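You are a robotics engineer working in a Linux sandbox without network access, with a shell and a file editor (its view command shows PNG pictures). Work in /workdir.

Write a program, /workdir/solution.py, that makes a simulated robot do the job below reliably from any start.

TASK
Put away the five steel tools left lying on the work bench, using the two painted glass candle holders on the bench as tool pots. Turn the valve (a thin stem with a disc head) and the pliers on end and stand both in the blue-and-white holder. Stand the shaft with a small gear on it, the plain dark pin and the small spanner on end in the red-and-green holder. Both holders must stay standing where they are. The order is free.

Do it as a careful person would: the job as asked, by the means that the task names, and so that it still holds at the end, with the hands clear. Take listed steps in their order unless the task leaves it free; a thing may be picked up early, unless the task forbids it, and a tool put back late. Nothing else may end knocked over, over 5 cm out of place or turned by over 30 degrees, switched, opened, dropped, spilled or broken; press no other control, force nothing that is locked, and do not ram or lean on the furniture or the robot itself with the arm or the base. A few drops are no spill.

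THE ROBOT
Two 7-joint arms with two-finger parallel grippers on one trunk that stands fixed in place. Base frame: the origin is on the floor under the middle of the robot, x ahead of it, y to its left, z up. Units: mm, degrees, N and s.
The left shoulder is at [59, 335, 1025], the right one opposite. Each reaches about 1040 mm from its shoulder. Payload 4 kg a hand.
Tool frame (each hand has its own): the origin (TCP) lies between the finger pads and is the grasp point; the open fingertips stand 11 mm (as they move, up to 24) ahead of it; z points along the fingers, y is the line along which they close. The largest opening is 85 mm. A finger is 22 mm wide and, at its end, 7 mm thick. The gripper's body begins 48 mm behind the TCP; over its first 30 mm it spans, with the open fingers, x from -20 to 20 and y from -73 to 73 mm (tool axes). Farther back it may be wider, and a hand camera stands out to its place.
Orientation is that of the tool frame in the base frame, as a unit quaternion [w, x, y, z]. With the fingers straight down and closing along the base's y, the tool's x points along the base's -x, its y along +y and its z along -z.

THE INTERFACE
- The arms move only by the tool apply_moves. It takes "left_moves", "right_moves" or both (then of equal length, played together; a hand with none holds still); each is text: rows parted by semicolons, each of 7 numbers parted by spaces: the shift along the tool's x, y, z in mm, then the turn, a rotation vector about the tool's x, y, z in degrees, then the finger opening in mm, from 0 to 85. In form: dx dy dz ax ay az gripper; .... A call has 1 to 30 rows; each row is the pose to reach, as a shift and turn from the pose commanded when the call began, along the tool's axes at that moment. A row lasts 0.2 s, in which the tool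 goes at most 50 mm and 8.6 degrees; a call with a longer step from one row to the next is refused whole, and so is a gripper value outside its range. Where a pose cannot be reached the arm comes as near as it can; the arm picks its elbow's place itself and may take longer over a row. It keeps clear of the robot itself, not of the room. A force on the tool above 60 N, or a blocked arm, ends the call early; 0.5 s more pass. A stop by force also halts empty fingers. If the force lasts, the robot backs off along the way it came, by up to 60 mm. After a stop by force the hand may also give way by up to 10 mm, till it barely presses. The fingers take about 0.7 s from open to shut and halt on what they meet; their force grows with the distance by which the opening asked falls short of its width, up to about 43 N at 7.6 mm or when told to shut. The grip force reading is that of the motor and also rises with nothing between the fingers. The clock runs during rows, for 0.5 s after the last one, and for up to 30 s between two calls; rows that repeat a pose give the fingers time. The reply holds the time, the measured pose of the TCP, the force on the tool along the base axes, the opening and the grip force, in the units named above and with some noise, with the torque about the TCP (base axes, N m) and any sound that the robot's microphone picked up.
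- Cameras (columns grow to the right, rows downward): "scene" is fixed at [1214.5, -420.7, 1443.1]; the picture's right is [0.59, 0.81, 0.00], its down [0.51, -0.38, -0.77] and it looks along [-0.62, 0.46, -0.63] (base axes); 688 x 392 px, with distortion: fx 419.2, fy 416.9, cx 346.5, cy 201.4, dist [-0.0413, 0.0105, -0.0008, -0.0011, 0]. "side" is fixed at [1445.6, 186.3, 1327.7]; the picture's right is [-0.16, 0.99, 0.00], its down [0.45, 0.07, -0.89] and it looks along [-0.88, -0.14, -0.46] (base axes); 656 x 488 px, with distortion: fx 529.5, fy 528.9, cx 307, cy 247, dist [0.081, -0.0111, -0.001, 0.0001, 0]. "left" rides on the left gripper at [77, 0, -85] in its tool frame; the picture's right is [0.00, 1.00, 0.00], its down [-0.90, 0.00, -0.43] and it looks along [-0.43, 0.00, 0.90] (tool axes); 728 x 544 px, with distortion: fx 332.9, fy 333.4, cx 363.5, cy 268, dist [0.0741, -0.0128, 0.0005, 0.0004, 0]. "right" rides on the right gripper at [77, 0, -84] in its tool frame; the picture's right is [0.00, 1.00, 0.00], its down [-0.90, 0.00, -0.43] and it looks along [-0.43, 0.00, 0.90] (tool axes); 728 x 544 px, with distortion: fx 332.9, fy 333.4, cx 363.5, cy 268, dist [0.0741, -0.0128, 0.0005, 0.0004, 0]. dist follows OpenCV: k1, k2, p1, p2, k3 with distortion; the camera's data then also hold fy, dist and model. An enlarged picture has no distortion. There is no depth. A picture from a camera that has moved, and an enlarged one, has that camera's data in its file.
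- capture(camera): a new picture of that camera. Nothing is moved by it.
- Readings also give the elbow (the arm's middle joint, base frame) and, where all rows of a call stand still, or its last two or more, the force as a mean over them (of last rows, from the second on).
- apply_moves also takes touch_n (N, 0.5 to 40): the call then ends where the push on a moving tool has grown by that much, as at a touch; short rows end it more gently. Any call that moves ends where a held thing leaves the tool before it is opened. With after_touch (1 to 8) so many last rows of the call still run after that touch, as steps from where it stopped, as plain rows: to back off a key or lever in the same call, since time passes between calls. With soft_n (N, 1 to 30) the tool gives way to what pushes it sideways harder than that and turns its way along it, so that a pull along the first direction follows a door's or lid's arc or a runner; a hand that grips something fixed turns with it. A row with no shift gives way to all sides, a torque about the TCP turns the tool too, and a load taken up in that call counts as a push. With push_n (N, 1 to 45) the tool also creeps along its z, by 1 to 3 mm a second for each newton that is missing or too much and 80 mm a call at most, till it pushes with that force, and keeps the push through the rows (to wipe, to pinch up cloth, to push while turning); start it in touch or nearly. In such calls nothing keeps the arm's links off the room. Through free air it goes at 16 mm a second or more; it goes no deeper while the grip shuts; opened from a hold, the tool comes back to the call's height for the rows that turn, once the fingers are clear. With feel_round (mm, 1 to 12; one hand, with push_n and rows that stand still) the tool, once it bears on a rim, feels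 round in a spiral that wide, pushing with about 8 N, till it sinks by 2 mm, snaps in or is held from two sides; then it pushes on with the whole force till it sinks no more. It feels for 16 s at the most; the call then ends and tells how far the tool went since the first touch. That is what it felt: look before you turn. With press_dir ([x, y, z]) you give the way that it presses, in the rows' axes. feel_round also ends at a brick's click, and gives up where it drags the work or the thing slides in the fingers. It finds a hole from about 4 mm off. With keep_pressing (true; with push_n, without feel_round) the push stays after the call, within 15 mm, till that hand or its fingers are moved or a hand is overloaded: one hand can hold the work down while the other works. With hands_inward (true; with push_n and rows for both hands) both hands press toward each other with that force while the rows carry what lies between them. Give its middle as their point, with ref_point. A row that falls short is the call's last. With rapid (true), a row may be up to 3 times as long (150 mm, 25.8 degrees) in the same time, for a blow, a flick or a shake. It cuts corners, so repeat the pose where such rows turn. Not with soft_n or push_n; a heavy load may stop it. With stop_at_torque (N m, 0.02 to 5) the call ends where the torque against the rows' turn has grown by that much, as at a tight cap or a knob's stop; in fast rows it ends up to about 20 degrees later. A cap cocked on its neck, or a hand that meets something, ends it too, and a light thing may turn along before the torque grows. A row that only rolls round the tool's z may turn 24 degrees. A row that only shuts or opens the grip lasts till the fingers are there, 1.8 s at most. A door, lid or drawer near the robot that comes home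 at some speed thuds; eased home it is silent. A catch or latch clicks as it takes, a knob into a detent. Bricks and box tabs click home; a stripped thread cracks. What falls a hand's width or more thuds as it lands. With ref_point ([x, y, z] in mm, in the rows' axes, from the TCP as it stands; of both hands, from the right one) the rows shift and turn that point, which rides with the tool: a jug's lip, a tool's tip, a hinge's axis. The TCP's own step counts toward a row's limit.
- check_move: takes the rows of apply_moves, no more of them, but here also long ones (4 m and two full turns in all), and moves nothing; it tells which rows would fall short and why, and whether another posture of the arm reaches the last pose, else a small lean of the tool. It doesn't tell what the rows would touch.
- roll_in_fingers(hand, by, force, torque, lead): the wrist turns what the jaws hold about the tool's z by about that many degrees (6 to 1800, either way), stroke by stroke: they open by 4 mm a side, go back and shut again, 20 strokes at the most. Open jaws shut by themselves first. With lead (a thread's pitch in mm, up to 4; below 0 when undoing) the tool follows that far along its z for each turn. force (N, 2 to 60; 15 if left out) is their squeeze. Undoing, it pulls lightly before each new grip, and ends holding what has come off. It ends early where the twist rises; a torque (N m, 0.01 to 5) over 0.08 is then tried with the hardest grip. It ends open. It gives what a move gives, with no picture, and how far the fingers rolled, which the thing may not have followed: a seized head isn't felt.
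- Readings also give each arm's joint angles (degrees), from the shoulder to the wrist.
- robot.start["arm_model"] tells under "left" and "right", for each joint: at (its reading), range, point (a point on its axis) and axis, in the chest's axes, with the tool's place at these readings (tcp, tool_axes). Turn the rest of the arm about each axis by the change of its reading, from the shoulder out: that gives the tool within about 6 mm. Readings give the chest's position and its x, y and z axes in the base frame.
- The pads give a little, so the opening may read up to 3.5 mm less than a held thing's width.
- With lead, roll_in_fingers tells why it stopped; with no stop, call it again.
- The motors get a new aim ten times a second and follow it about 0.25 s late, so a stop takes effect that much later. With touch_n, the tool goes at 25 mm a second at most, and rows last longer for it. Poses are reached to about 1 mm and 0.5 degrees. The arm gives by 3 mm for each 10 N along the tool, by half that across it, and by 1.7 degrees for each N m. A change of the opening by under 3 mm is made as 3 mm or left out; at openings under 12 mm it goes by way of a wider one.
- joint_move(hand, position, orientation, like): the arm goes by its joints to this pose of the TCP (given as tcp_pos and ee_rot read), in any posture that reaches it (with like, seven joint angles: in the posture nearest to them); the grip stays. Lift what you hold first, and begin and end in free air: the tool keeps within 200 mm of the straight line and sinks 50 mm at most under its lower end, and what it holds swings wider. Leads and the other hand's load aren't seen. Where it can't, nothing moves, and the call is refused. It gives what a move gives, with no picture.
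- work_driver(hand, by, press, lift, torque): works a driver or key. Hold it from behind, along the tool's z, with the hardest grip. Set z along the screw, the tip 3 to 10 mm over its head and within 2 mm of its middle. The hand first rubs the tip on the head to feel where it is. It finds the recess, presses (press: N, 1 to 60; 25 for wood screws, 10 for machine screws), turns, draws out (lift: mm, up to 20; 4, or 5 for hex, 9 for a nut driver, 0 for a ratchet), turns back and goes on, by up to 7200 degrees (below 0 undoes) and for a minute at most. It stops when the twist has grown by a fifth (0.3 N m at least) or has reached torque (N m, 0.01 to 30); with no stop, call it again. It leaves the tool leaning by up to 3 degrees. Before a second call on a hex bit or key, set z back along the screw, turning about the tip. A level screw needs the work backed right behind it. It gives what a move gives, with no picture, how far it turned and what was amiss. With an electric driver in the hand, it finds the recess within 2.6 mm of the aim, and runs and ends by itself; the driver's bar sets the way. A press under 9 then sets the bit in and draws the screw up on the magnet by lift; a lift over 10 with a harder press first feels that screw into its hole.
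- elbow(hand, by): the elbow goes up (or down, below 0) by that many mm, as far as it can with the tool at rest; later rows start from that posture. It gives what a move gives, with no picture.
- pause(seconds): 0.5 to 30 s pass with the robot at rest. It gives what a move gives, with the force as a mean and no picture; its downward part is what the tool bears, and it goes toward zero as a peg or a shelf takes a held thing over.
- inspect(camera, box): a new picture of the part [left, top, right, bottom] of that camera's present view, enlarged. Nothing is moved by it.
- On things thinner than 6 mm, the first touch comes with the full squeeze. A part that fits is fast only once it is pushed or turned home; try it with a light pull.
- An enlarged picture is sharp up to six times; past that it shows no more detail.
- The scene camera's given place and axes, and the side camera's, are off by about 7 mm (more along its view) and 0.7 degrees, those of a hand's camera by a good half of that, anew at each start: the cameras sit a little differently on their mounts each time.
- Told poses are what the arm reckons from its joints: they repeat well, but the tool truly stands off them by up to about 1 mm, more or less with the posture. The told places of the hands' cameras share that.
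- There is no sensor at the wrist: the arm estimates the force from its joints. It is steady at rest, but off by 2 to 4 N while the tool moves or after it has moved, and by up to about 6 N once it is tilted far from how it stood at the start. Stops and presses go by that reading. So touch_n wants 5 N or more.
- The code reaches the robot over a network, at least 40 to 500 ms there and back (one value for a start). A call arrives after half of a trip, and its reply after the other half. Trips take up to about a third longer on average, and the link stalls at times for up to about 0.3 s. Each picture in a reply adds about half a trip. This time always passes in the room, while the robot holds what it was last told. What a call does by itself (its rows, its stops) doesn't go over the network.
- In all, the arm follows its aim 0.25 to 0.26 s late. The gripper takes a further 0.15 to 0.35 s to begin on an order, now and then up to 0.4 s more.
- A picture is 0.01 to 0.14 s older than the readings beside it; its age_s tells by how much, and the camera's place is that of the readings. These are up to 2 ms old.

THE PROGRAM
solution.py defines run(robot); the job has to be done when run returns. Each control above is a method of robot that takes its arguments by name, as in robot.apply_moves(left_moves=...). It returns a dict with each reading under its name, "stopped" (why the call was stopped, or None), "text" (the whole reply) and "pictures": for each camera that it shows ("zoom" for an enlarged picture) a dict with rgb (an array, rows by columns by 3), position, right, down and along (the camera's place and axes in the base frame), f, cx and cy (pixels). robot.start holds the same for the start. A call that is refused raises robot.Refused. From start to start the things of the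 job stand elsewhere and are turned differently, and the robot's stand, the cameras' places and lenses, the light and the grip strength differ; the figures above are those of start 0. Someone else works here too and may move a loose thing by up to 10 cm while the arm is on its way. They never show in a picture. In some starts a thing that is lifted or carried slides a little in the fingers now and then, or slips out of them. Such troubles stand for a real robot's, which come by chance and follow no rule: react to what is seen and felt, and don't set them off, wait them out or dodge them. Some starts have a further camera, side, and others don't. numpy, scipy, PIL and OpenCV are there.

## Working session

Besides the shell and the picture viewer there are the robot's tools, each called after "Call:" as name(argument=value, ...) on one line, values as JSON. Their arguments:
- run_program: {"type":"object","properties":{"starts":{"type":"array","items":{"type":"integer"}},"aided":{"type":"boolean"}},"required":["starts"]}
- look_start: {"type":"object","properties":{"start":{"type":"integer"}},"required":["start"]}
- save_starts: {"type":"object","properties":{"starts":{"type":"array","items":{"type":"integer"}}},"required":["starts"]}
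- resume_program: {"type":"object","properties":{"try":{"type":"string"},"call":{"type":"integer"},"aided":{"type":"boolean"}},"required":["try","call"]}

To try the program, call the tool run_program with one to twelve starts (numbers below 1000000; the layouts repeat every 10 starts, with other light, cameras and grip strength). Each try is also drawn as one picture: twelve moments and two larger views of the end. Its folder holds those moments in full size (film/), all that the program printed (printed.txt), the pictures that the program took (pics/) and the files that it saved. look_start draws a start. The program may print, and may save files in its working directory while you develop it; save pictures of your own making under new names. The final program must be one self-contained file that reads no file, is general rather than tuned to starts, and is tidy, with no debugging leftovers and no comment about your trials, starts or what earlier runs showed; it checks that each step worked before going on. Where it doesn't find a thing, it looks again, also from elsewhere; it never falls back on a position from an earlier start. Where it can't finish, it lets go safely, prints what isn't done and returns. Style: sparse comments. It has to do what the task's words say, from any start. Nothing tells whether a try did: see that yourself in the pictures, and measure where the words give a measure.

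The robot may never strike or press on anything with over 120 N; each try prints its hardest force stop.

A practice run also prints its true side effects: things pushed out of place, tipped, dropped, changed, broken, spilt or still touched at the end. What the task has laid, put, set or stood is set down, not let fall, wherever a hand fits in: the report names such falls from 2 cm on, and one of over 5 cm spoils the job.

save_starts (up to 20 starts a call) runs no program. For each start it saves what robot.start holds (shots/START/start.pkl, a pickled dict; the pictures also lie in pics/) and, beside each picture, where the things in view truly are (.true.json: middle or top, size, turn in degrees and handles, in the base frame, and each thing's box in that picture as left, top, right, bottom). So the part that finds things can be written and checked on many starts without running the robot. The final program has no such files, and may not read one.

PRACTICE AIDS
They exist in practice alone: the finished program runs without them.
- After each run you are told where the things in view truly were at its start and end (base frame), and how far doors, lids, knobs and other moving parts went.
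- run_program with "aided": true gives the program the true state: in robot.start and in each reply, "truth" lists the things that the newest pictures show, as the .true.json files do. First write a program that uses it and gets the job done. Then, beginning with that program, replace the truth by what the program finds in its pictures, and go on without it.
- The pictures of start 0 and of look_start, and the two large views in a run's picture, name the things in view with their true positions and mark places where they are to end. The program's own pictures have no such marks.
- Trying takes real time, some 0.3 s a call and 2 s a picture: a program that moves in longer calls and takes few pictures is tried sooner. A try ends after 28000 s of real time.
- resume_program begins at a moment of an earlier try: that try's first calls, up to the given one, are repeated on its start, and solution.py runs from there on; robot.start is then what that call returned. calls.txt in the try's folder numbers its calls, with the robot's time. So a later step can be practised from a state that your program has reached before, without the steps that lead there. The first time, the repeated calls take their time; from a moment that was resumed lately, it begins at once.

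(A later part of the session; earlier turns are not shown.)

Call:
run_program(starts=[360,361,362,363,364,365,366,367,368,369])

```text
start 360: the program ran to its end; ended at 500 s after 263 calls; force stops 0; side effects: none; picture: runs/056_start360/film.png
truly, at the start (base frame, mm): engine valve middle [822.0, 154.0, 810.0], turned 32.0 degrees; candle holder top [706.0, 33.0, 806.0], turned 123.0 degrees; pinion shaft middle [714.0, 300.0, 812.0], turned -90.0 degrees; candle holder top [834.0, -175.0, 806.0], turned -142.0 degrees; steel drift pin middle [783.0, -300.0, 805.0], turned -90.0 degrees; old spanner middle [721.0, -200.0, 802.0], turned -90.0 degrees; pair of pliers middle [752.0, 424.0, 804.0], turned -90.0 degrees; painted candle holder middle [706.0, 33.0, 837.0], turned -175.0 degrees; pliers handle middle [738.0, 415.0, 805.0], turned to -0.0 degrees (shut 0.0, open 28.0)
truly, at the end (base frame, mm): engine valve middle [700.0, 33.0, 860.0], turned -168.0 degrees; candle holder top [708.0, 32.0, 806.0], turned 125.0 degrees; pinion shaft middle [813.0, -175.0, 862.0], turned -61.0 degrees; candle holder top [834.0, -175.0, 806.0], turned -142.0 degrees; steel drift pin middle [852.0, -185.0, 853.0], turned 82.0 degrees; old spanner middle [847.0, -151.0, 855.0], turned 153.0 degrees; pair of pliers middle [733.0, 28.0, 884.0], turned 85.0 degrees
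truly, parts that move: pliers handle turns from 0 (shut) to 28 (open) degrees: -0 at the start, -0 to -0 on the way, 0 at the end; brown fob key ring turns from -120 (shut) to 120 (open) degrees: -0.1 at the start, -0.1 to -0.1 on the way, -0.1 at the end; tag drawer slides from 0 (shut) to 320 (open) mm: 0 at the start, 0 to 0 on the way, 0 at the end; burnisher switch turns from 0 (shut) to 60 (open) degrees: 0 at the start, 0 to 0 on the way, 0 at the end; press lever turns from 0 (shut) to 63 (open) degrees: -0 at the start, -0 to -0 on the way, -0 at the end; tool drawer slides from 0 (shut) to 320 (open) mm: 0 at the start, 0 to 0 on the way, 0 at the end; strap drawer slides from 0 (shut) to 320 (open) mm: 0 at the start, 0 to 0 on the way, 0 at the end; brown fob rivet slides from 0 (shut) to 3 (open) mm: 0 at the start, 0 to 0 on the way, 0 at the end
Setback: the gear shaft is not where it was.
Setback: the gear shaft is gone from its place.

start 361: the program ran to its end; ended at 431 s after 232 calls; force stops 0; side effects: none; picture: runs/056_start361/film.png
truly, at the start (base frame, mm): engine valve middle [822.0, 103.0, 810.0], turned 32.0 degrees; candle holder top [773.0, -92.0, 806.0], turned -179.0 degrees; pinion shaft middle [714.0, 250.0, 812.0], turned -90.0 degrees; candle holder top [846.0, -234.0, 806.0], turned -128.0 degrees; steel drift pin middle [783.0, -350.0, 805.0], turned -90.0 degrees; old spanner middle [721.0, -250.0, 802.0], turned -90.0 degrees; pair of pliers middle [752.0, 373.0, 804.0], turned -90.0 degrees
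truly, at the end (base frame, mm): engine valve middle [767.0, -90.0, 860.0], turned -172.0 degrees; candle holder top [775.0, -91.0, 806.0], turned 180.0 degrees; pinion shaft middle [828.0, -242.0, 862.0], turned 130.0 degrees; candle holder top [846.0, -234.0, 806.0], turned -128.0 degrees; steel drift pin middle [859.0, -220.0, 853.0], turned 147.0 degrees; old spanner middle [839.0, -212.0, 855.0], turned 47.0 degrees; pair of pliers middle [799.0, -100.0, 884.0], turned 75.0 degrees
truly, parts that move: pliers handle turns from 0 (shut) to 28 (open) degrees: -0 at the start, -0 to 0.1 on the way, 0.1 at the end; tag drawer slides from 0 (shut) to 320 (open) mm: 0 at the start, 0 to 0 on the way, 0 at the end; press lever turns from 0 (shut) to 63 (open) degrees: -0 at the start, -0 to -0 on the way, -0 at the end; burnisher switch turns from 0 (shut) to 60 (open) degrees: 0 at the start, 0 to 0 on the way, 0 at the end; brown fob key ring turns from -120 (shut) to 120 (open) degrees: -0.1 at the start, -0.1 to -0.1 on the way, -0.1 at the end; strap drawer slides from 0 (shut) to 320 (open) mm: 0 at the start, 0 to 0 on the way, 0 at the end; teal fob rivet slides from 0 (shut) to 3 (open) mm: 0 at the start, 0 to 0 on the way, 0 at the end; tool drawer slides from 0 (shut) to 320 (open) mm: 0 at the start, 0 to 0 on the way, 0 at the end

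start 362: the program ran to its end; ended at 454 s after 238 calls; force stops 0; side effects: none; picture: runs/056_start362/film.png
truly, at the start (base frame, mm): engine valve middle [722.0, 104.0, 810.0], turned 32.0 degrees; candle holder top [633.0, -45.0, 806.0], turned -123.0 degrees; pinion shaft middle [614.0, 250.0, 812.0], turned -90.0 degrees; candle holder top [733.0, -266.0, 806.0], turned -125.0 degrees; steel drift pin middle [683.0, -350.0, 805.0], turned -90.0 degrees; old spanner middle [621.0, -250.0, 802.0], turned -90.0 degrees; pair of pliers middle [652.0, 373.0, 804.0], turned -90.0 degrees; painted candle holder middle [633.0, -45.0, 837.0], turned -60.0 degrees; painted candle holder middle [733.0, -266.0, 837.0], turned -55.0 degrees; pliers handle middle [638.0, 365.0, 805.0], turned to -0.0 degrees (shut 0.0, open 28.0); corded bracelet middle [850.0, -190.0, 808.0], turned -90.0 degrees; leather strap middle [815.0, -400.0, 802.0], turned -92.0 degrees
truly, at the end (base frame, mm): engine valve middle [624.0, -45.0, 860.0], turned -173.0 degrees; candle holder top [633.0, -45.0, 806.0], turned -123.0 degrees; pinion shaft middle [713.0, -267.0, 862.0], turned 100.0 degrees; candle holder top [733.0, -266.0, 806.0], turned -125.0 degrees; steel drift pin middle [740.0, -246.0, 853.0], turned 145.0 degrees; old spanner middle [755.0, -284.0, 855.0], turned 53.0 degrees; pair of pliers middle [657.0, -56.0, 884.0], turned 75.0 degrees; painted candle holder middle [733.0, -266.0, 837.0], turned -55.0 degrees; pliers handle middle [659.0, -48.0, 898.0], turned to 0.0 degrees (shut 0.0, open 28.0)
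truly, parts that move: pliers handle turns from 0 (shut) to 28 (open) degrees: -0 at the start, -0 to -0 on the way, 0 at the end; press lever turns from 0 (shut) to 63 (open) degrees: -0 at the start, -0 to -0 on the way, -0 at the end; burnishing wheel turns from 0 (shut) to 360 (open) degrees: -0 at the start, -0 to -0 on the way, -0 at the end; burnisher switch turns from 0 (shut) to 60 (open) degrees: 0 at the start, 0 to 0 on the way, 0 at the end; press ram slides from 0 (shut) to 30 (open) mm: 0 at the start, 0 to 0 on the way, 0 at the end; brown fob key ring turns from -120 (shut) to 120 (open) degrees: -0.1 at the start, -0.1 to -0.1 on the way, -0.1 at the end; brown fob rivet slides from 0 (shut) to 3 (open) mm: 0 at the start, 0 to 0 on the way, 0 at the end; teal fob key ring turns from -120 (shut) to 120 (open) degrees: -0.1 at the start, -0.1 to -0.1 on the way, -0.1 at the end

start 363: the program ran to its end; ended at 556 s after 283 calls; force stops 0; side effects: none; picture: runs/056_start363/film.png
truly, at the start (base frame, mm): engine valve middle [772.0, 154.0, 810.0], turned 32.0 degrees; candle holder top [642.0, 28.0, 806.0], turned -87.0 degrees; pinion shaft middle [664.0, 300.0, 812.0], turned -90.0 degrees; candle holder top [794.0, -161.0, 806.0], turned 53.0 degrees; steel drift pin middle [733.0, -300.0, 805.0], turned -90.0 degrees; old spanner middle [671.0, -200.0, 802.0], turned -90.0 degrees; pair of pliers middle [702.0, 423.0, 804.0], turned -90.0 degrees; painted candle holder middle [642.0, 28.0, 837.0], turned -25.0 degrees; pliers handle middle [688.0, 415.0, 805.0], turned to -0.0 degrees (shut 0.0, open 28.0)
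truly, at the end (base frame, mm): engine valve middle [636.0, 28.0, 860.0], turned -174.0 degrees; candle holder top [643.0, 28.0, 806.0], turned -88.0 degrees; pinion shaft middle [774.0, -164.0, 862.0], turned -26.0 degrees; candle holder top [794.0, -161.0, 806.0], turned 53.0 degrees; steel drift pin middle [802.0, -143.0, 853.0], turned 125.0 degrees; old spanner middle [817.0, -177.0, 855.0], turned 51.0 degrees; pair of pliers middle [669.0, 21.0, 884.0], turned 85.0 degrees
truly, parts that move: pliers handle turns from 0 (shut) to 28 (open) degrees: -0 at the start, -0 to -0 on the way, 0 at the end; brown fob key ring turns from -120 (shut) to 120 (open) degrees: -0.1 at the start, -0.1 to -0.1 on the way, -0.1 at the end; brown fob rivet slides from 0 (shut) to 3 (open) mm: 0 at the start, 0 to 0 on the way, 0 at the end; burnisher switch turns from 0 (shut) to 60 (open) degrees: 0 at the start, 0 to 0 on the way, 0 at the end; press lever turns from 0 (shut) to 63 (open) degrees: -0 at the start, -0 to -0 on the way, -0 at the end; strap drawer slides from 0 (shut) to 320 (open) mm: 0 at the start, 0 to 0 on the way, 0 at the end; teal fob rivet slides from 0 (shut) to 3 (open) mm: 0 at the start, 0 to 0 on the way, 0 at the end; burnishing wheel turns from 0 (shut) to 360 (open) degrees: -0 at the start, -0 to -0 on the way, -0 at the end
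Setback: the gear shaft slipped.
Setback: the gear shaft slipped.
Setback: the pair of pliers slipped.

start 364: the program ran to its end; ended at 431 s after 231 calls; force stops 0; side effects: none; picture: runs/056_start364/film.png
truly, at the start (base frame, mm): engine valve middle [772.0, 104.0, 810.0], turned 32.0 degrees; candle holder top [634.0, -25.0, 806.0], turned 169.0 degrees; pinion shaft middle [664.0, 250.0, 812.0], turned -90.0 degrees; candle holder top [797.0, -91.0, 806.0], turned -87.0 degrees; steel drift pin middle [733.0, -350.0, 805.0], turned -90.0 degrees; old spanner middle [671.0, -250.0, 802.0], turned -90.0 degrees; pair of pliers middle [702.0, 374.0, 804.0], turned -90.0 degrees; painted candle holder middle [634.0, -25.0, 837.0], turned -129.0 degrees; painted candle holder middle [797.0, -91.0, 837.0], turned -17.0 degrees; pliers handle middle [688.0, 365.0, 805.0], turned to -0.0 degrees (shut 0.0, open 28.0)
truly, at the end (base frame, mm): engine valve middle [627.0, -25.0, 860.0], turned -173.0 degrees; candle holder top [634.0, -25.0, 806.0], turned 169.0 degrees; pinion shaft middle [777.0, -94.0, 862.0], turned 95.0 degrees; candle holder top [797.0, -91.0, 806.0], turned -87.0 degrees; steel drift pin middle [815.0, -98.0, 853.0], turned 86.0 degrees; old spanner middle [810.0, -67.0, 855.0], turned 157.0 degrees; pair of pliers middle [658.0, -36.0, 884.0], turned 75.0 degrees
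truly, parts that move: pliers handle turns from 0 (shut) to 28 (open) degrees: -0 at the start, -0 to -0 on the way, 0 at the end; tag drawer slides from 0 (shut) to 320 (open) mm: 0 at the start, 0 to 0 on the way, 0 at the end; brown fob key ring turns from -120 (shut) to 120 (open) degrees: -0.1 at the start, -0.1 to -0.1 on the way, -0.1 at the end; press lever turns from 0 (shut) to 63 (open) degrees: -0 at the start, -0 to -0 on the way, -0 at the end; burnishing wheel turns from 0 (shut) to 360 (open) degrees: -0 at the start, -0 to -0 on the way, -0 at the end; burnisher switch turns from 0 (shut) to 60 (open) degrees: 0 at the start, 0 to 0 on the way, 0 at the end; brown fob rivet slides from 0 (shut) to 3 (open) mm: 0 at the start, 0 to 0 on the way, 0 at the end; teal fob key ring turns from -120 (shut) to 120 (open) degrees: -0.1 at the start, -0.1 to -0.1 on the way, -0.1 at the end

start 365: the program ran to its end; ended at 400 s after 229 calls; force stops 0; side effects: none; picture: runs/056_start365/film.png
truly, at the start (base frame, mm): engine valve middle [772.0, 54.0, 810.0], turned 32.0 degrees; candle holder top [622.0, -62.0, 806.0], turned -175.0 degrees; pinion shaft middle [664.0, 200.0, 812.0], turned -90.0 degrees; candle holder top [764.0, -126.0, 806.0], turned 98.0 degrees; steel drift pin middle [733.0, -400.0, 805.0], turned -90.0 degrees; old spanner middle [671.0, -300.0, 802.0], turned -90.0 degrees; pair of pliers middle [702.0, 323.0, 804.0], turned -90.0 degrees; painted candle holder middle [622.0, -62.0, 837.0], turned -113.0 degrees; painted candle holder middle [764.0, -126.0, 837.0], turned 167.0 degrees; pliers handle middle [688.0, 315.0, 805.0], turned to -0.0 degrees (shut 0.0, open 28.0)
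truly, at the end (base frame, mm): engine valve middle [615.0, -61.0, 860.0], turned -172.0 degrees; candle holder top [622.0, -62.0, 806.0], turned -174.0 degrees; pinion shaft middle [744.0, -127.0, 862.0], turned 94.0 degrees; candle holder top [764.0, -126.0, 806.0], turned 98.0 degrees; steel drift pin middle [773.0, -108.0, 853.0], turned 137.0 degrees; old spanner middle [787.0, -143.0, 855.0], turned 58.0 degrees; pair of pliers middle [647.0, -72.0, 884.0], turned 75.0 degrees; pliers handle middle [649.0, -64.0, 898.0], turned to 0.2 degrees (shut 0.0, open 28.0)
truly, parts that move: pliers handle turns from 0 (shut) to 28 (open) degrees: -0 at the start, -0 to 0.2 on the way, 0.2 at the end; tag drawer slides from 0 (shut) to 320 (open) mm: 0 at the start, 0 to 0 on the way, 0 at the end; press lever turns from 0 (shut) to 63 (open) degrees: -0 at the start, -0 to -0 on the way, -0 at the end; burnishing wheel turns from 0 (shut) to 360 (open) degrees: -0 at the start, -0 to -0 on the way, -0 at the end; brown fob key ring turns from -120 (shut) to 120 (open) degrees: -0.1 at the start, -0.1 to -0.1 on the way, -0.1 at the end; brown fob rivet slides from 0 (shut) to 3 (open) mm: 0 at the start, 0 to 0 on the way, 0 at the end; teal fob key ring turns from -120 (shut) to 120 (open) degrees: -0.1 at the start, -0.1 to -0.1 on the way, -0.1 at the end; teal fob rivet slides from 0 (shut) to 3 (open) mm: 0 at the start, 0 to 0 on the way, 0 at the end

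start 366: the program ran to its end; ended at 425 s after 228 calls; force stops 0; side effects: none; picture: runs/056_start366/film.png
truly, at the start (base frame, mm): engine valve middle [772.0, 104.0, 810.0], turned 32.0 degrees; candle holder top [676.0, 6.0, 806.0], turned -136.0 degrees; pinion shaft middle [664.0, 250.0, 812.0], turned -90.0 degrees; candle holder top [770.0, -137.0, 806.0], turned 39.0 degrees; steel drift pin middle [733.0, -350.0, 805.0], turned -90.0 degrees; old spanner middle [671.0, -250.0, 802.0], turned -90.0 degrees; pair of pliers middle [702.0, 373.0, 804.0], turned -90.0 degrees; pliers handle middle [688.0, 365.0, 805.0], turned to -0.0 degrees (shut 0.0, open 28.0); painted candle holder middle [676.0, 6.0, 837.0], turned -74.0 degrees; painted candle holder middle [770.0, -137.0, 837.0], turned 108.0 degrees
truly, at the end (base frame, mm): engine valve middle [668.0, 6.0, 860.0], turned -172.0 degrees; candle holder top [676.0, 6.0, 806.0], turned -135.0 degrees; pinion shaft middle [749.0, -138.0, 862.0], turned 94.0 degrees; candle holder top [770.0, -137.0, 806.0], turned 39.0 degrees; steel drift pin middle [785.0, -148.0, 853.0], turned 84.0 degrees; old spanner middle [780.0, -112.0, 855.0], turned 156.0 degrees; pair of pliers middle [701.0, -4.0, 884.0], turned 75.0 degrees
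truly, parts that move: pliers handle turns from 0 (shut) to 28 (open) degrees: -0 at the start, -0 to -0 on the way, 0 at the end; tag drawer slides from 0 (shut) to 320 (open) mm: 0 at the start, 0 to 0 on the way, 0 at the end; brown fob key ring turns from -120 (shut) to 120 (open) degrees: -0.1 at the start, -0.1 to -0.1 on the way, -0.1 at the end; press lever turns from 0 (shut) to 63 (open) degrees: -0 at the start, -0 to -0 on the way, -0 at the end; burnishing wheel turns from 0 (shut) to 360 (open) degrees: -0 at the start, -0 to -0 on the way, -0 at the end; burnisher switch turns from 0 (shut) to 60 (open) degrees: 0 at the start, 0 to 0 on the way, 0 at the end; brown fob rivet slides from 0 (shut) to 3 (open) mm: 0 at the start, 0 to 0 on the way, 0 at the end; teal fob key ring turns from -120 (shut) to 120 (open) degrees: -0.1 at the start, -0.1 to -0.1 on the way, -0.1 at the end

start 367: the program ran to its end; ended at 520 s after 238 calls; force stops 0; side effects: none; picture: runs/056_start367/film.png
truly, at the start (base frame, mm): engine valve middle [722.0, 54.0, 810.0], turned 32.0 degrees; candle holder top [721.0, -152.0, 806.0], turned -88.0 degrees; pinion shaft middle [614.0, 200.0, 812.0], turned -90.0 degrees; candle holder top [750.0, -298.0, 806.0], turned 32.0 degrees; steel drift pin middle [683.0, -400.0, 805.0], turned -90.0 degrees; old spanner middle [621.0, -300.0, 802.0], turned -90.0 degrees; pair of pliers middle [652.0, 323.0, 804.0], turned -90.0 degrees; pliers handle middle [638.0, 315.0, 805.0], turned to -0.0 degrees (shut 0.0, open 28.0); painted candle holder middle [721.0, -152.0, 837.0], turned -26.0 degrees
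truly, at the end (base frame, mm): engine valve middle [715.0, -151.0, 860.0], turned -171.0 degrees; candle holder top [722.0, -152.0, 806.0], turned -87.0 degrees; pinion shaft middle [730.0, -299.0, 862.0], turned 94.0 degrees; candle holder top [750.0, -298.0, 806.0], turned 32.0 degrees; steel drift pin middle [761.0, -281.0, 853.0], turned 133.0 degrees; old spanner middle [773.0, -315.0, 855.0], turned 56.0 degrees; pair of pliers middle [748.0, -161.0, 884.0], turned 77.0 degrees; painted candle holder middle [750.0, -298.0, 837.0], turned 102.0 degrees; pliers handle middle [751.0, -153.0, 898.0], turned to 0.1 degrees (shut 0.0, open 28.0); painted candle holder middle [722.0, -152.0, 837.0], turned -25.0 degrees
truly, parts that move: pliers handle turns from 0 (shut) to 28 (open) degrees: -0 at the start, -0 to 0.1 on the way, 0.1 at the end; tag drawer slides from 0 (shut) to 320 (open) mm: 0 at the start, 0 to 0 on the way, 0 at the end; press lever turns from 0 (shut) to 63 (open) degrees: -0 at the start, -0 to -0 on the way, -0 at the end; burnishing wheel turns from 0 (shut) to 360 (open) degrees: -0 at the start, -0 to -0 on the way, -0 at the end; press ram slides from 0 (shut) to 30 (open) mm: 0 at the start, 0 to 0 on the way, 0 at the end; brown fob key ring turns from -120 (shut) to 120 (open) degrees: -0.1 at the start, -0.1 to -0.1 on the way, -0.1 at the end; brown fob rivet slides from 0 (shut) to 3 (open) mm: 0 at the start, 0 to 0 on the way, 0 at the end; teal fob key ring turns from -120 (shut) to 120 (open) degrees: -0.1 at the start, -0.1 to -0.1 on the way, -0.1 at the end

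start 368: the program ran to its end; ended at 427 s after 236 calls; force stops 0; side effects: none; picture: runs/056_start368/film.png
truly, at the start (base frame, mm): engine valve middle [772.0, 104.0, 810.0], turned 32.0 degrees; candle holder top [687.0, -41.0, 806.0], turned -112.0 degrees; pinion shaft middle [664.0, 250.0, 812.0], turned -90.0 degrees; candle holder top [793.0, -247.0, 806.0], turned 108.0 degrees; steel drift pin middle [733.0, -350.0, 805.0], turned -90.0 degrees; old spanner middle [671.0, -250.0, 802.0], turned -90.0 degrees; pair of pliers middle [702.0, 374.0, 804.0], turned -90.0 degrees; painted candle holder middle [687.0, -41.0, 837.0], turned -49.0 degrees; pliers handle middle [688.0, 365.0, 805.0], turned to -0.0 degrees (shut 0.0, open 28.0); painted candle holder middle [793.0, -247.0, 837.0], turned 178.0 degrees
truly, at the end (base frame, mm): engine valve middle [682.0, -39.0, 860.0], turned -174.0 degrees; candle holder top [688.0, -40.0, 806.0], turned -113.0 degrees; pinion shaft middle [772.0, -248.0, 862.0], turned 96.0 degrees; candle holder top [793.0, -247.0, 806.0], turned 108.0 degrees; steel drift pin middle [810.0, -254.0, 853.0], turned 79.0 degrees; old spanner middle [804.0, -222.0, 855.0], turned 156.0 degrees; pair of pliers middle [712.0, -50.0, 884.0], turned 75.0 degrees; painted candle holder middle [793.0, -247.0, 837.0], turned 178.0 degrees
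truly, parts that move: pliers handle turns from 0 (shut) to 28 (open) degrees: -0 at the start, -0 to 0.2 on the way, 0.1 at the end; tag drawer slides from 0 (shut) to 320 (open) mm: 0 at the start, 0 to 0 on the way, 0 at the end; brown fob key ring turns from -120 (shut) to 120 (open) degrees: -0.1 at the start, -0.1 to -0.1 on the way, -0.1 at the end; press lever turns from 0 (shut) to 63 (open) degrees: -0 at the start, -0 to -0 on the way, -0 at the end; burnishing wheel turns from 0 (shut) to 360 (open) degrees: -0 at the start, -0 to -0 on the way, -0 at the end; burnisher switch turns from 0 (shut) to 60 (open) degrees: 0 at the start, 0 to 0 on the way, 0 at the end; brown fob rivet slides from 0 (shut) to 3 (open) mm: 0 at the start, 0 to 0 on the way, 0 at the end; teal fob key ring turns from -120 (shut) to 120 (open) degrees: -0.1 at the start, -0.1 to -0.1 on the way, -0.1 at the end

start 369: the program ran to its end; ended at 478 s after 238 calls; force stops 0; side effects: none; picture: runs/056_start369/film.png
truly, at the start (base frame, mm): engine valve middle [772.0, 154.0, 810.0], turned 32.0 degrees; candle holder top [658.0, 59.0, 806.0], turned 27.0 degrees; pinion shaft middle [664.0, 300.0, 812.0], turned -90.0 degrees; candle holder top [781.0, -92.0, 806.0], turned 146.0 degrees; steel drift pin middle [733.0, -300.0, 805.0], turned -90.0 degrees; old spanner middle [671.0, -200.0, 802.0], turned -90.0 degrees; pair of pliers middle [702.0, 423.0, 804.0], turned -90.0 degrees; painted candle holder middle [658.0, 59.0, 837.0], turned 89.0 degrees; painted candle holder middle [781.0, -92.0, 837.0], turned -144.0 degrees; pliers handle middle [688.0, 415.0, 805.0], turned to -0.0 degrees (shut 0.0, open 28.0); corded bracelet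 middle [900.0, -140.0, 808.0], turned -90.0 degrees
truly, at the end (base frame, mm): engine valve middle [652.0, 60.0, 860.0], turned -172.0 degrees; candle holder top [658.0, 59.0, 806.0], turned 27.0 degrees; pinion shaft middle [762.0, -99.0, 862.0], turned -97.0 degrees; candle holder top [781.0, -92.0, 806.0], turned 146.0 degrees; steel drift pin middle [799.0, -101.0, 853.0], turned 76.0 degrees; old spanner middle [793.0, -68.0, 855.0], turned 154.0 degrees; pair of pliers middle [684.0, 52.0, 884.0], turned 84.0 degrees; pliers handle middle [685.0, 61.0, 898.0], turned to 0.0 degrees (shut 0.0, open 28.0)
truly, parts that move: pliers handle turns from 0 (shut) to 28 (open) degrees: -0 at the start, -0 to -0 on the way, 0 at the end; brown fob key ring turns from -120 (shut) to 120 (open) degrees: -0.1 at the start, -0.1 to -0.1 on the way, -0.1 at the end; brown fob rivet slides from 0 (shut) to 3 (open) mm: 0 at the start, 0 to 0 on the way, 0 at the end; burnisher switch turns from 0 (shut) to 60 (open) degrees: 0 at the start, 0 to 0 on the way, 0 at the end; press lever turns from 0 (shut) to 63 (open) degrees: -0 at the start, -0 to -0 on the way, -0 at the end; strap drawer slides from 0 (shut) to 320 (open) mm: 0 at the start, 0 to 0 on the way, 0 at the end; teal fob key ring turns from -120 (shut) to 120 (open) degrees: -0.1 at the start, -0.1 to -0.1 on the way, -0.1 at the end; tool drawer slides from 0 (shut) to 320 (open) mm: 0 at the start, 0 to 0 on the way, 0 at the end
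Setback: the gear shaft is not where it was.
```

```bash
cd /workdir && cmp solution.py dev/final_f.py && echo same && python3 -m py_compile solution.py && wc -l solution.py && ls -d runs/056* && grep -nE "open\(|pickle|truth|imwrite|np\.load|np\.save" solution.py
```

```text
same
1481 solution.py
runs/056_start360
runs/056_start361
runs/056_start362
runs/056_start363
runs/056_start364
runs/056_start365
runs/056_start366
runs/056_start367
runs/056_start368
runs/056_start369
```

```bash
cd /workdir && ls runs/056_start363 && for d in runs/056_start36*; do echo "== $d"; cat $d/printed.txt | tail -20; done
```

```text
calls.txt
film
film.png
pics
printed.txt
solution.py
== runs/056_start360
Setback: the gear shaft is not where it was.
Setback: the gear shaft is gone from its place.
== runs/056_start361
== runs/056_start362
== runs/056_start363
Setback: the gear shaft slipped.
Setback: the gear shaft slipped.
Setback: the pair of pliers slipped.
== runs/056_start364
== runs/056_start365
== runs/056_start366
== runs/056_start367
== runs/056_start368
== runs/056_start369
Setback: the gear shaft is not where it was.
```

View /workdir/runs/056_start363/film.png

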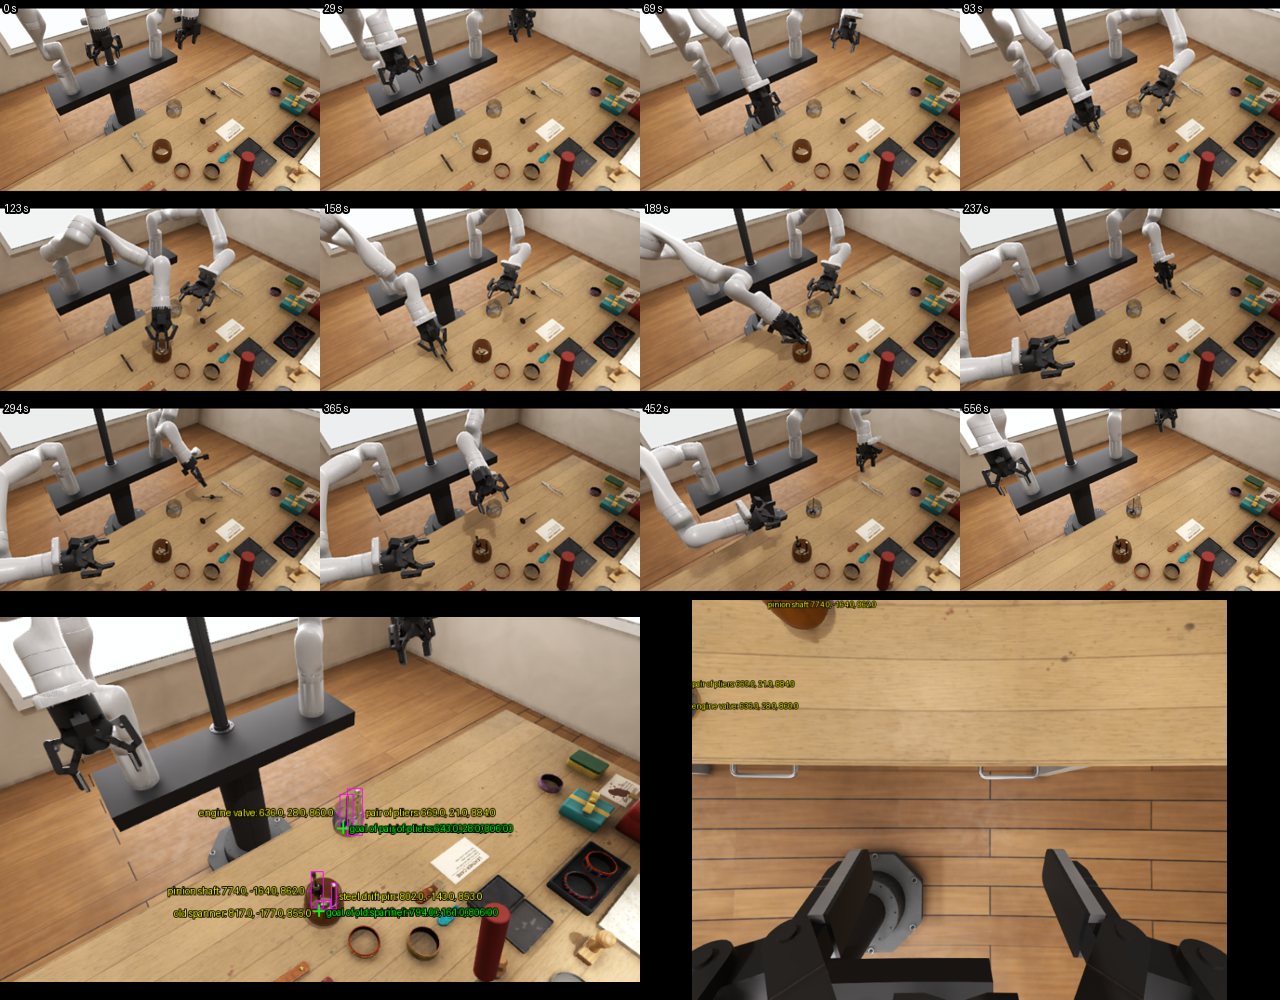

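View /workdir/runs/056_start360/film.png

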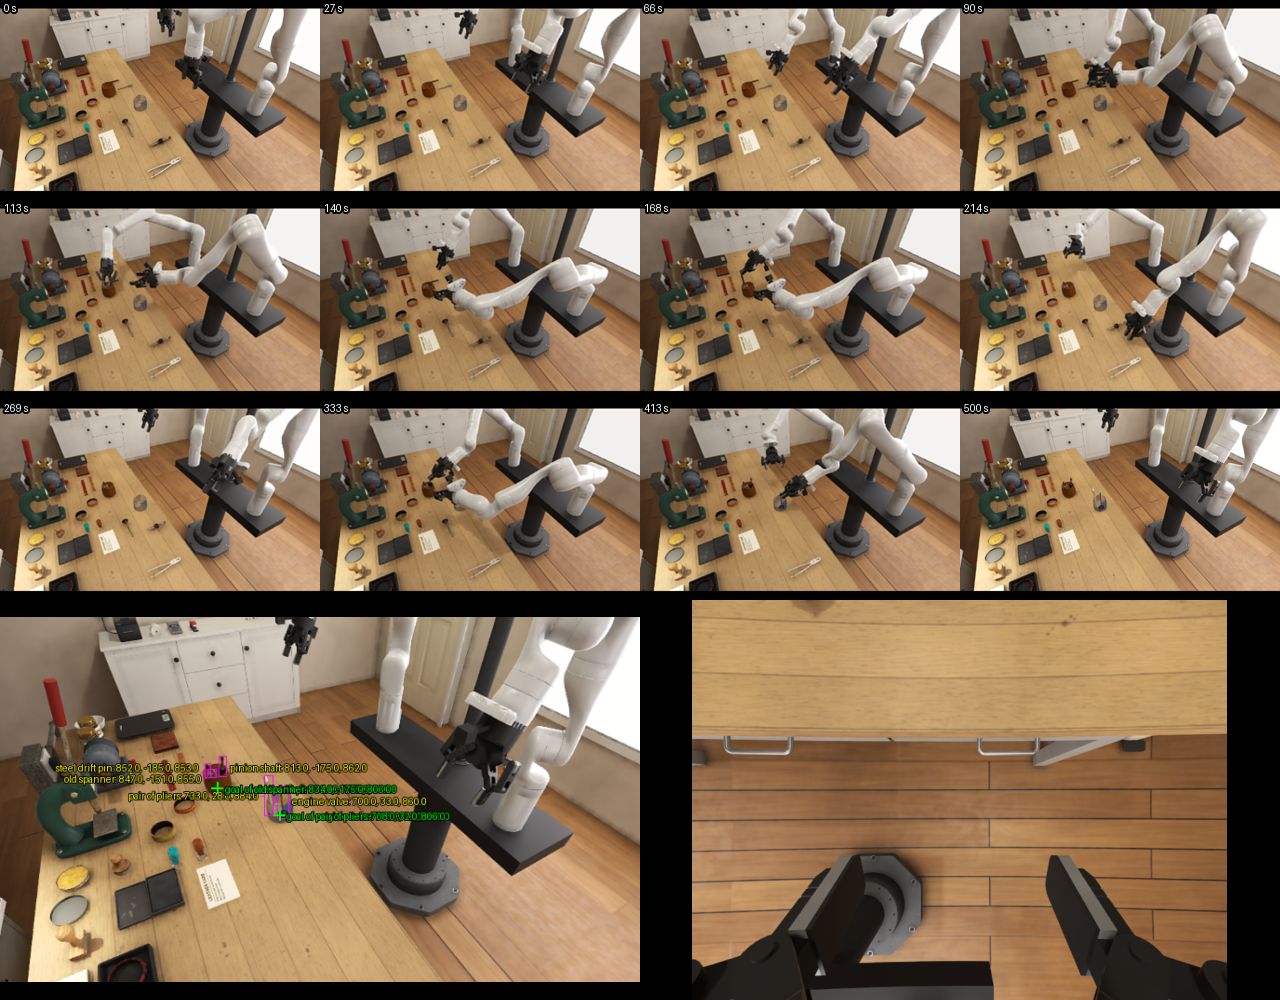

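View /workdir/runs/056_start369/film.png

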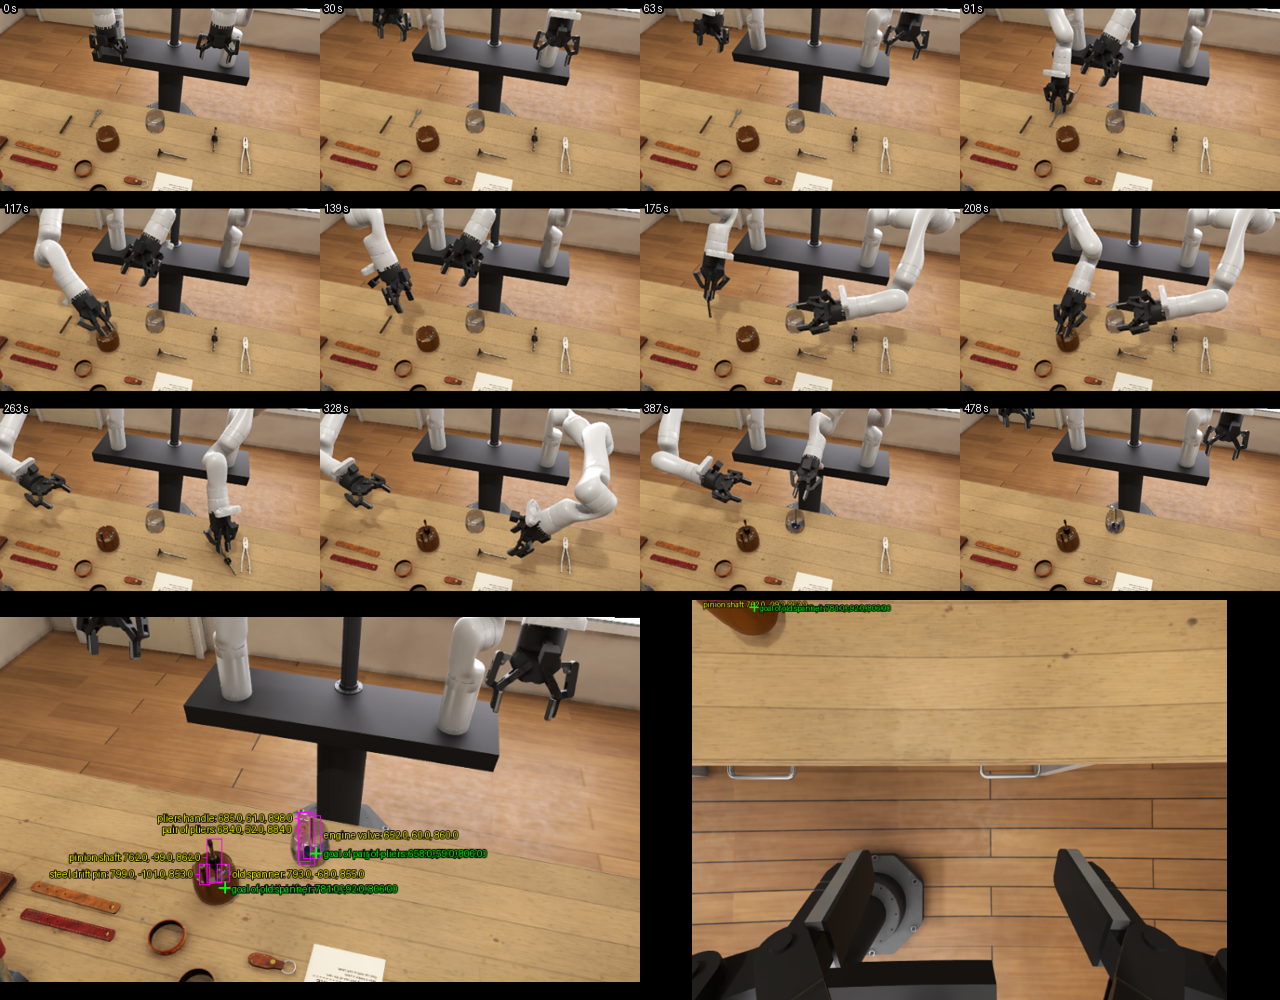

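```bash
cd /workdir && for d in runs/056_start36*; do cmp $d/solution.py solution.py && echo "$d same"; done; ls runs/056_start363/film; grep -n "#" solution.py | head -40
```

```text
runs/056_start360 same
runs/056_start361 same
runs/056_start362 same
runs/056_start363 same
runs/056_start364 same
runs/056_start365 same
runs/056_start366 same
runs/056_start367 same
runs/056_start368 same
runs/056_start369 same
00_0s.png
01_29s.png
02_69s.png
03_93s.png
04_123s.png
05_158s.png
06_189s.png
07_237s.png
08_294s.png
09_365s.png
10_452s.png
11_556s.png
699:            # A stem that sticks out over the bench's edge dips further.
855:        if yaw and width > 20:  # The pads would not square a round head.
1072:# Camera place, azimuth, tilt and roll for the left hand; mirrored for the right.
1284:        self.aim(tool, g)  # In the hand's shadow the tool may not show; the width of the grip tells then.
```

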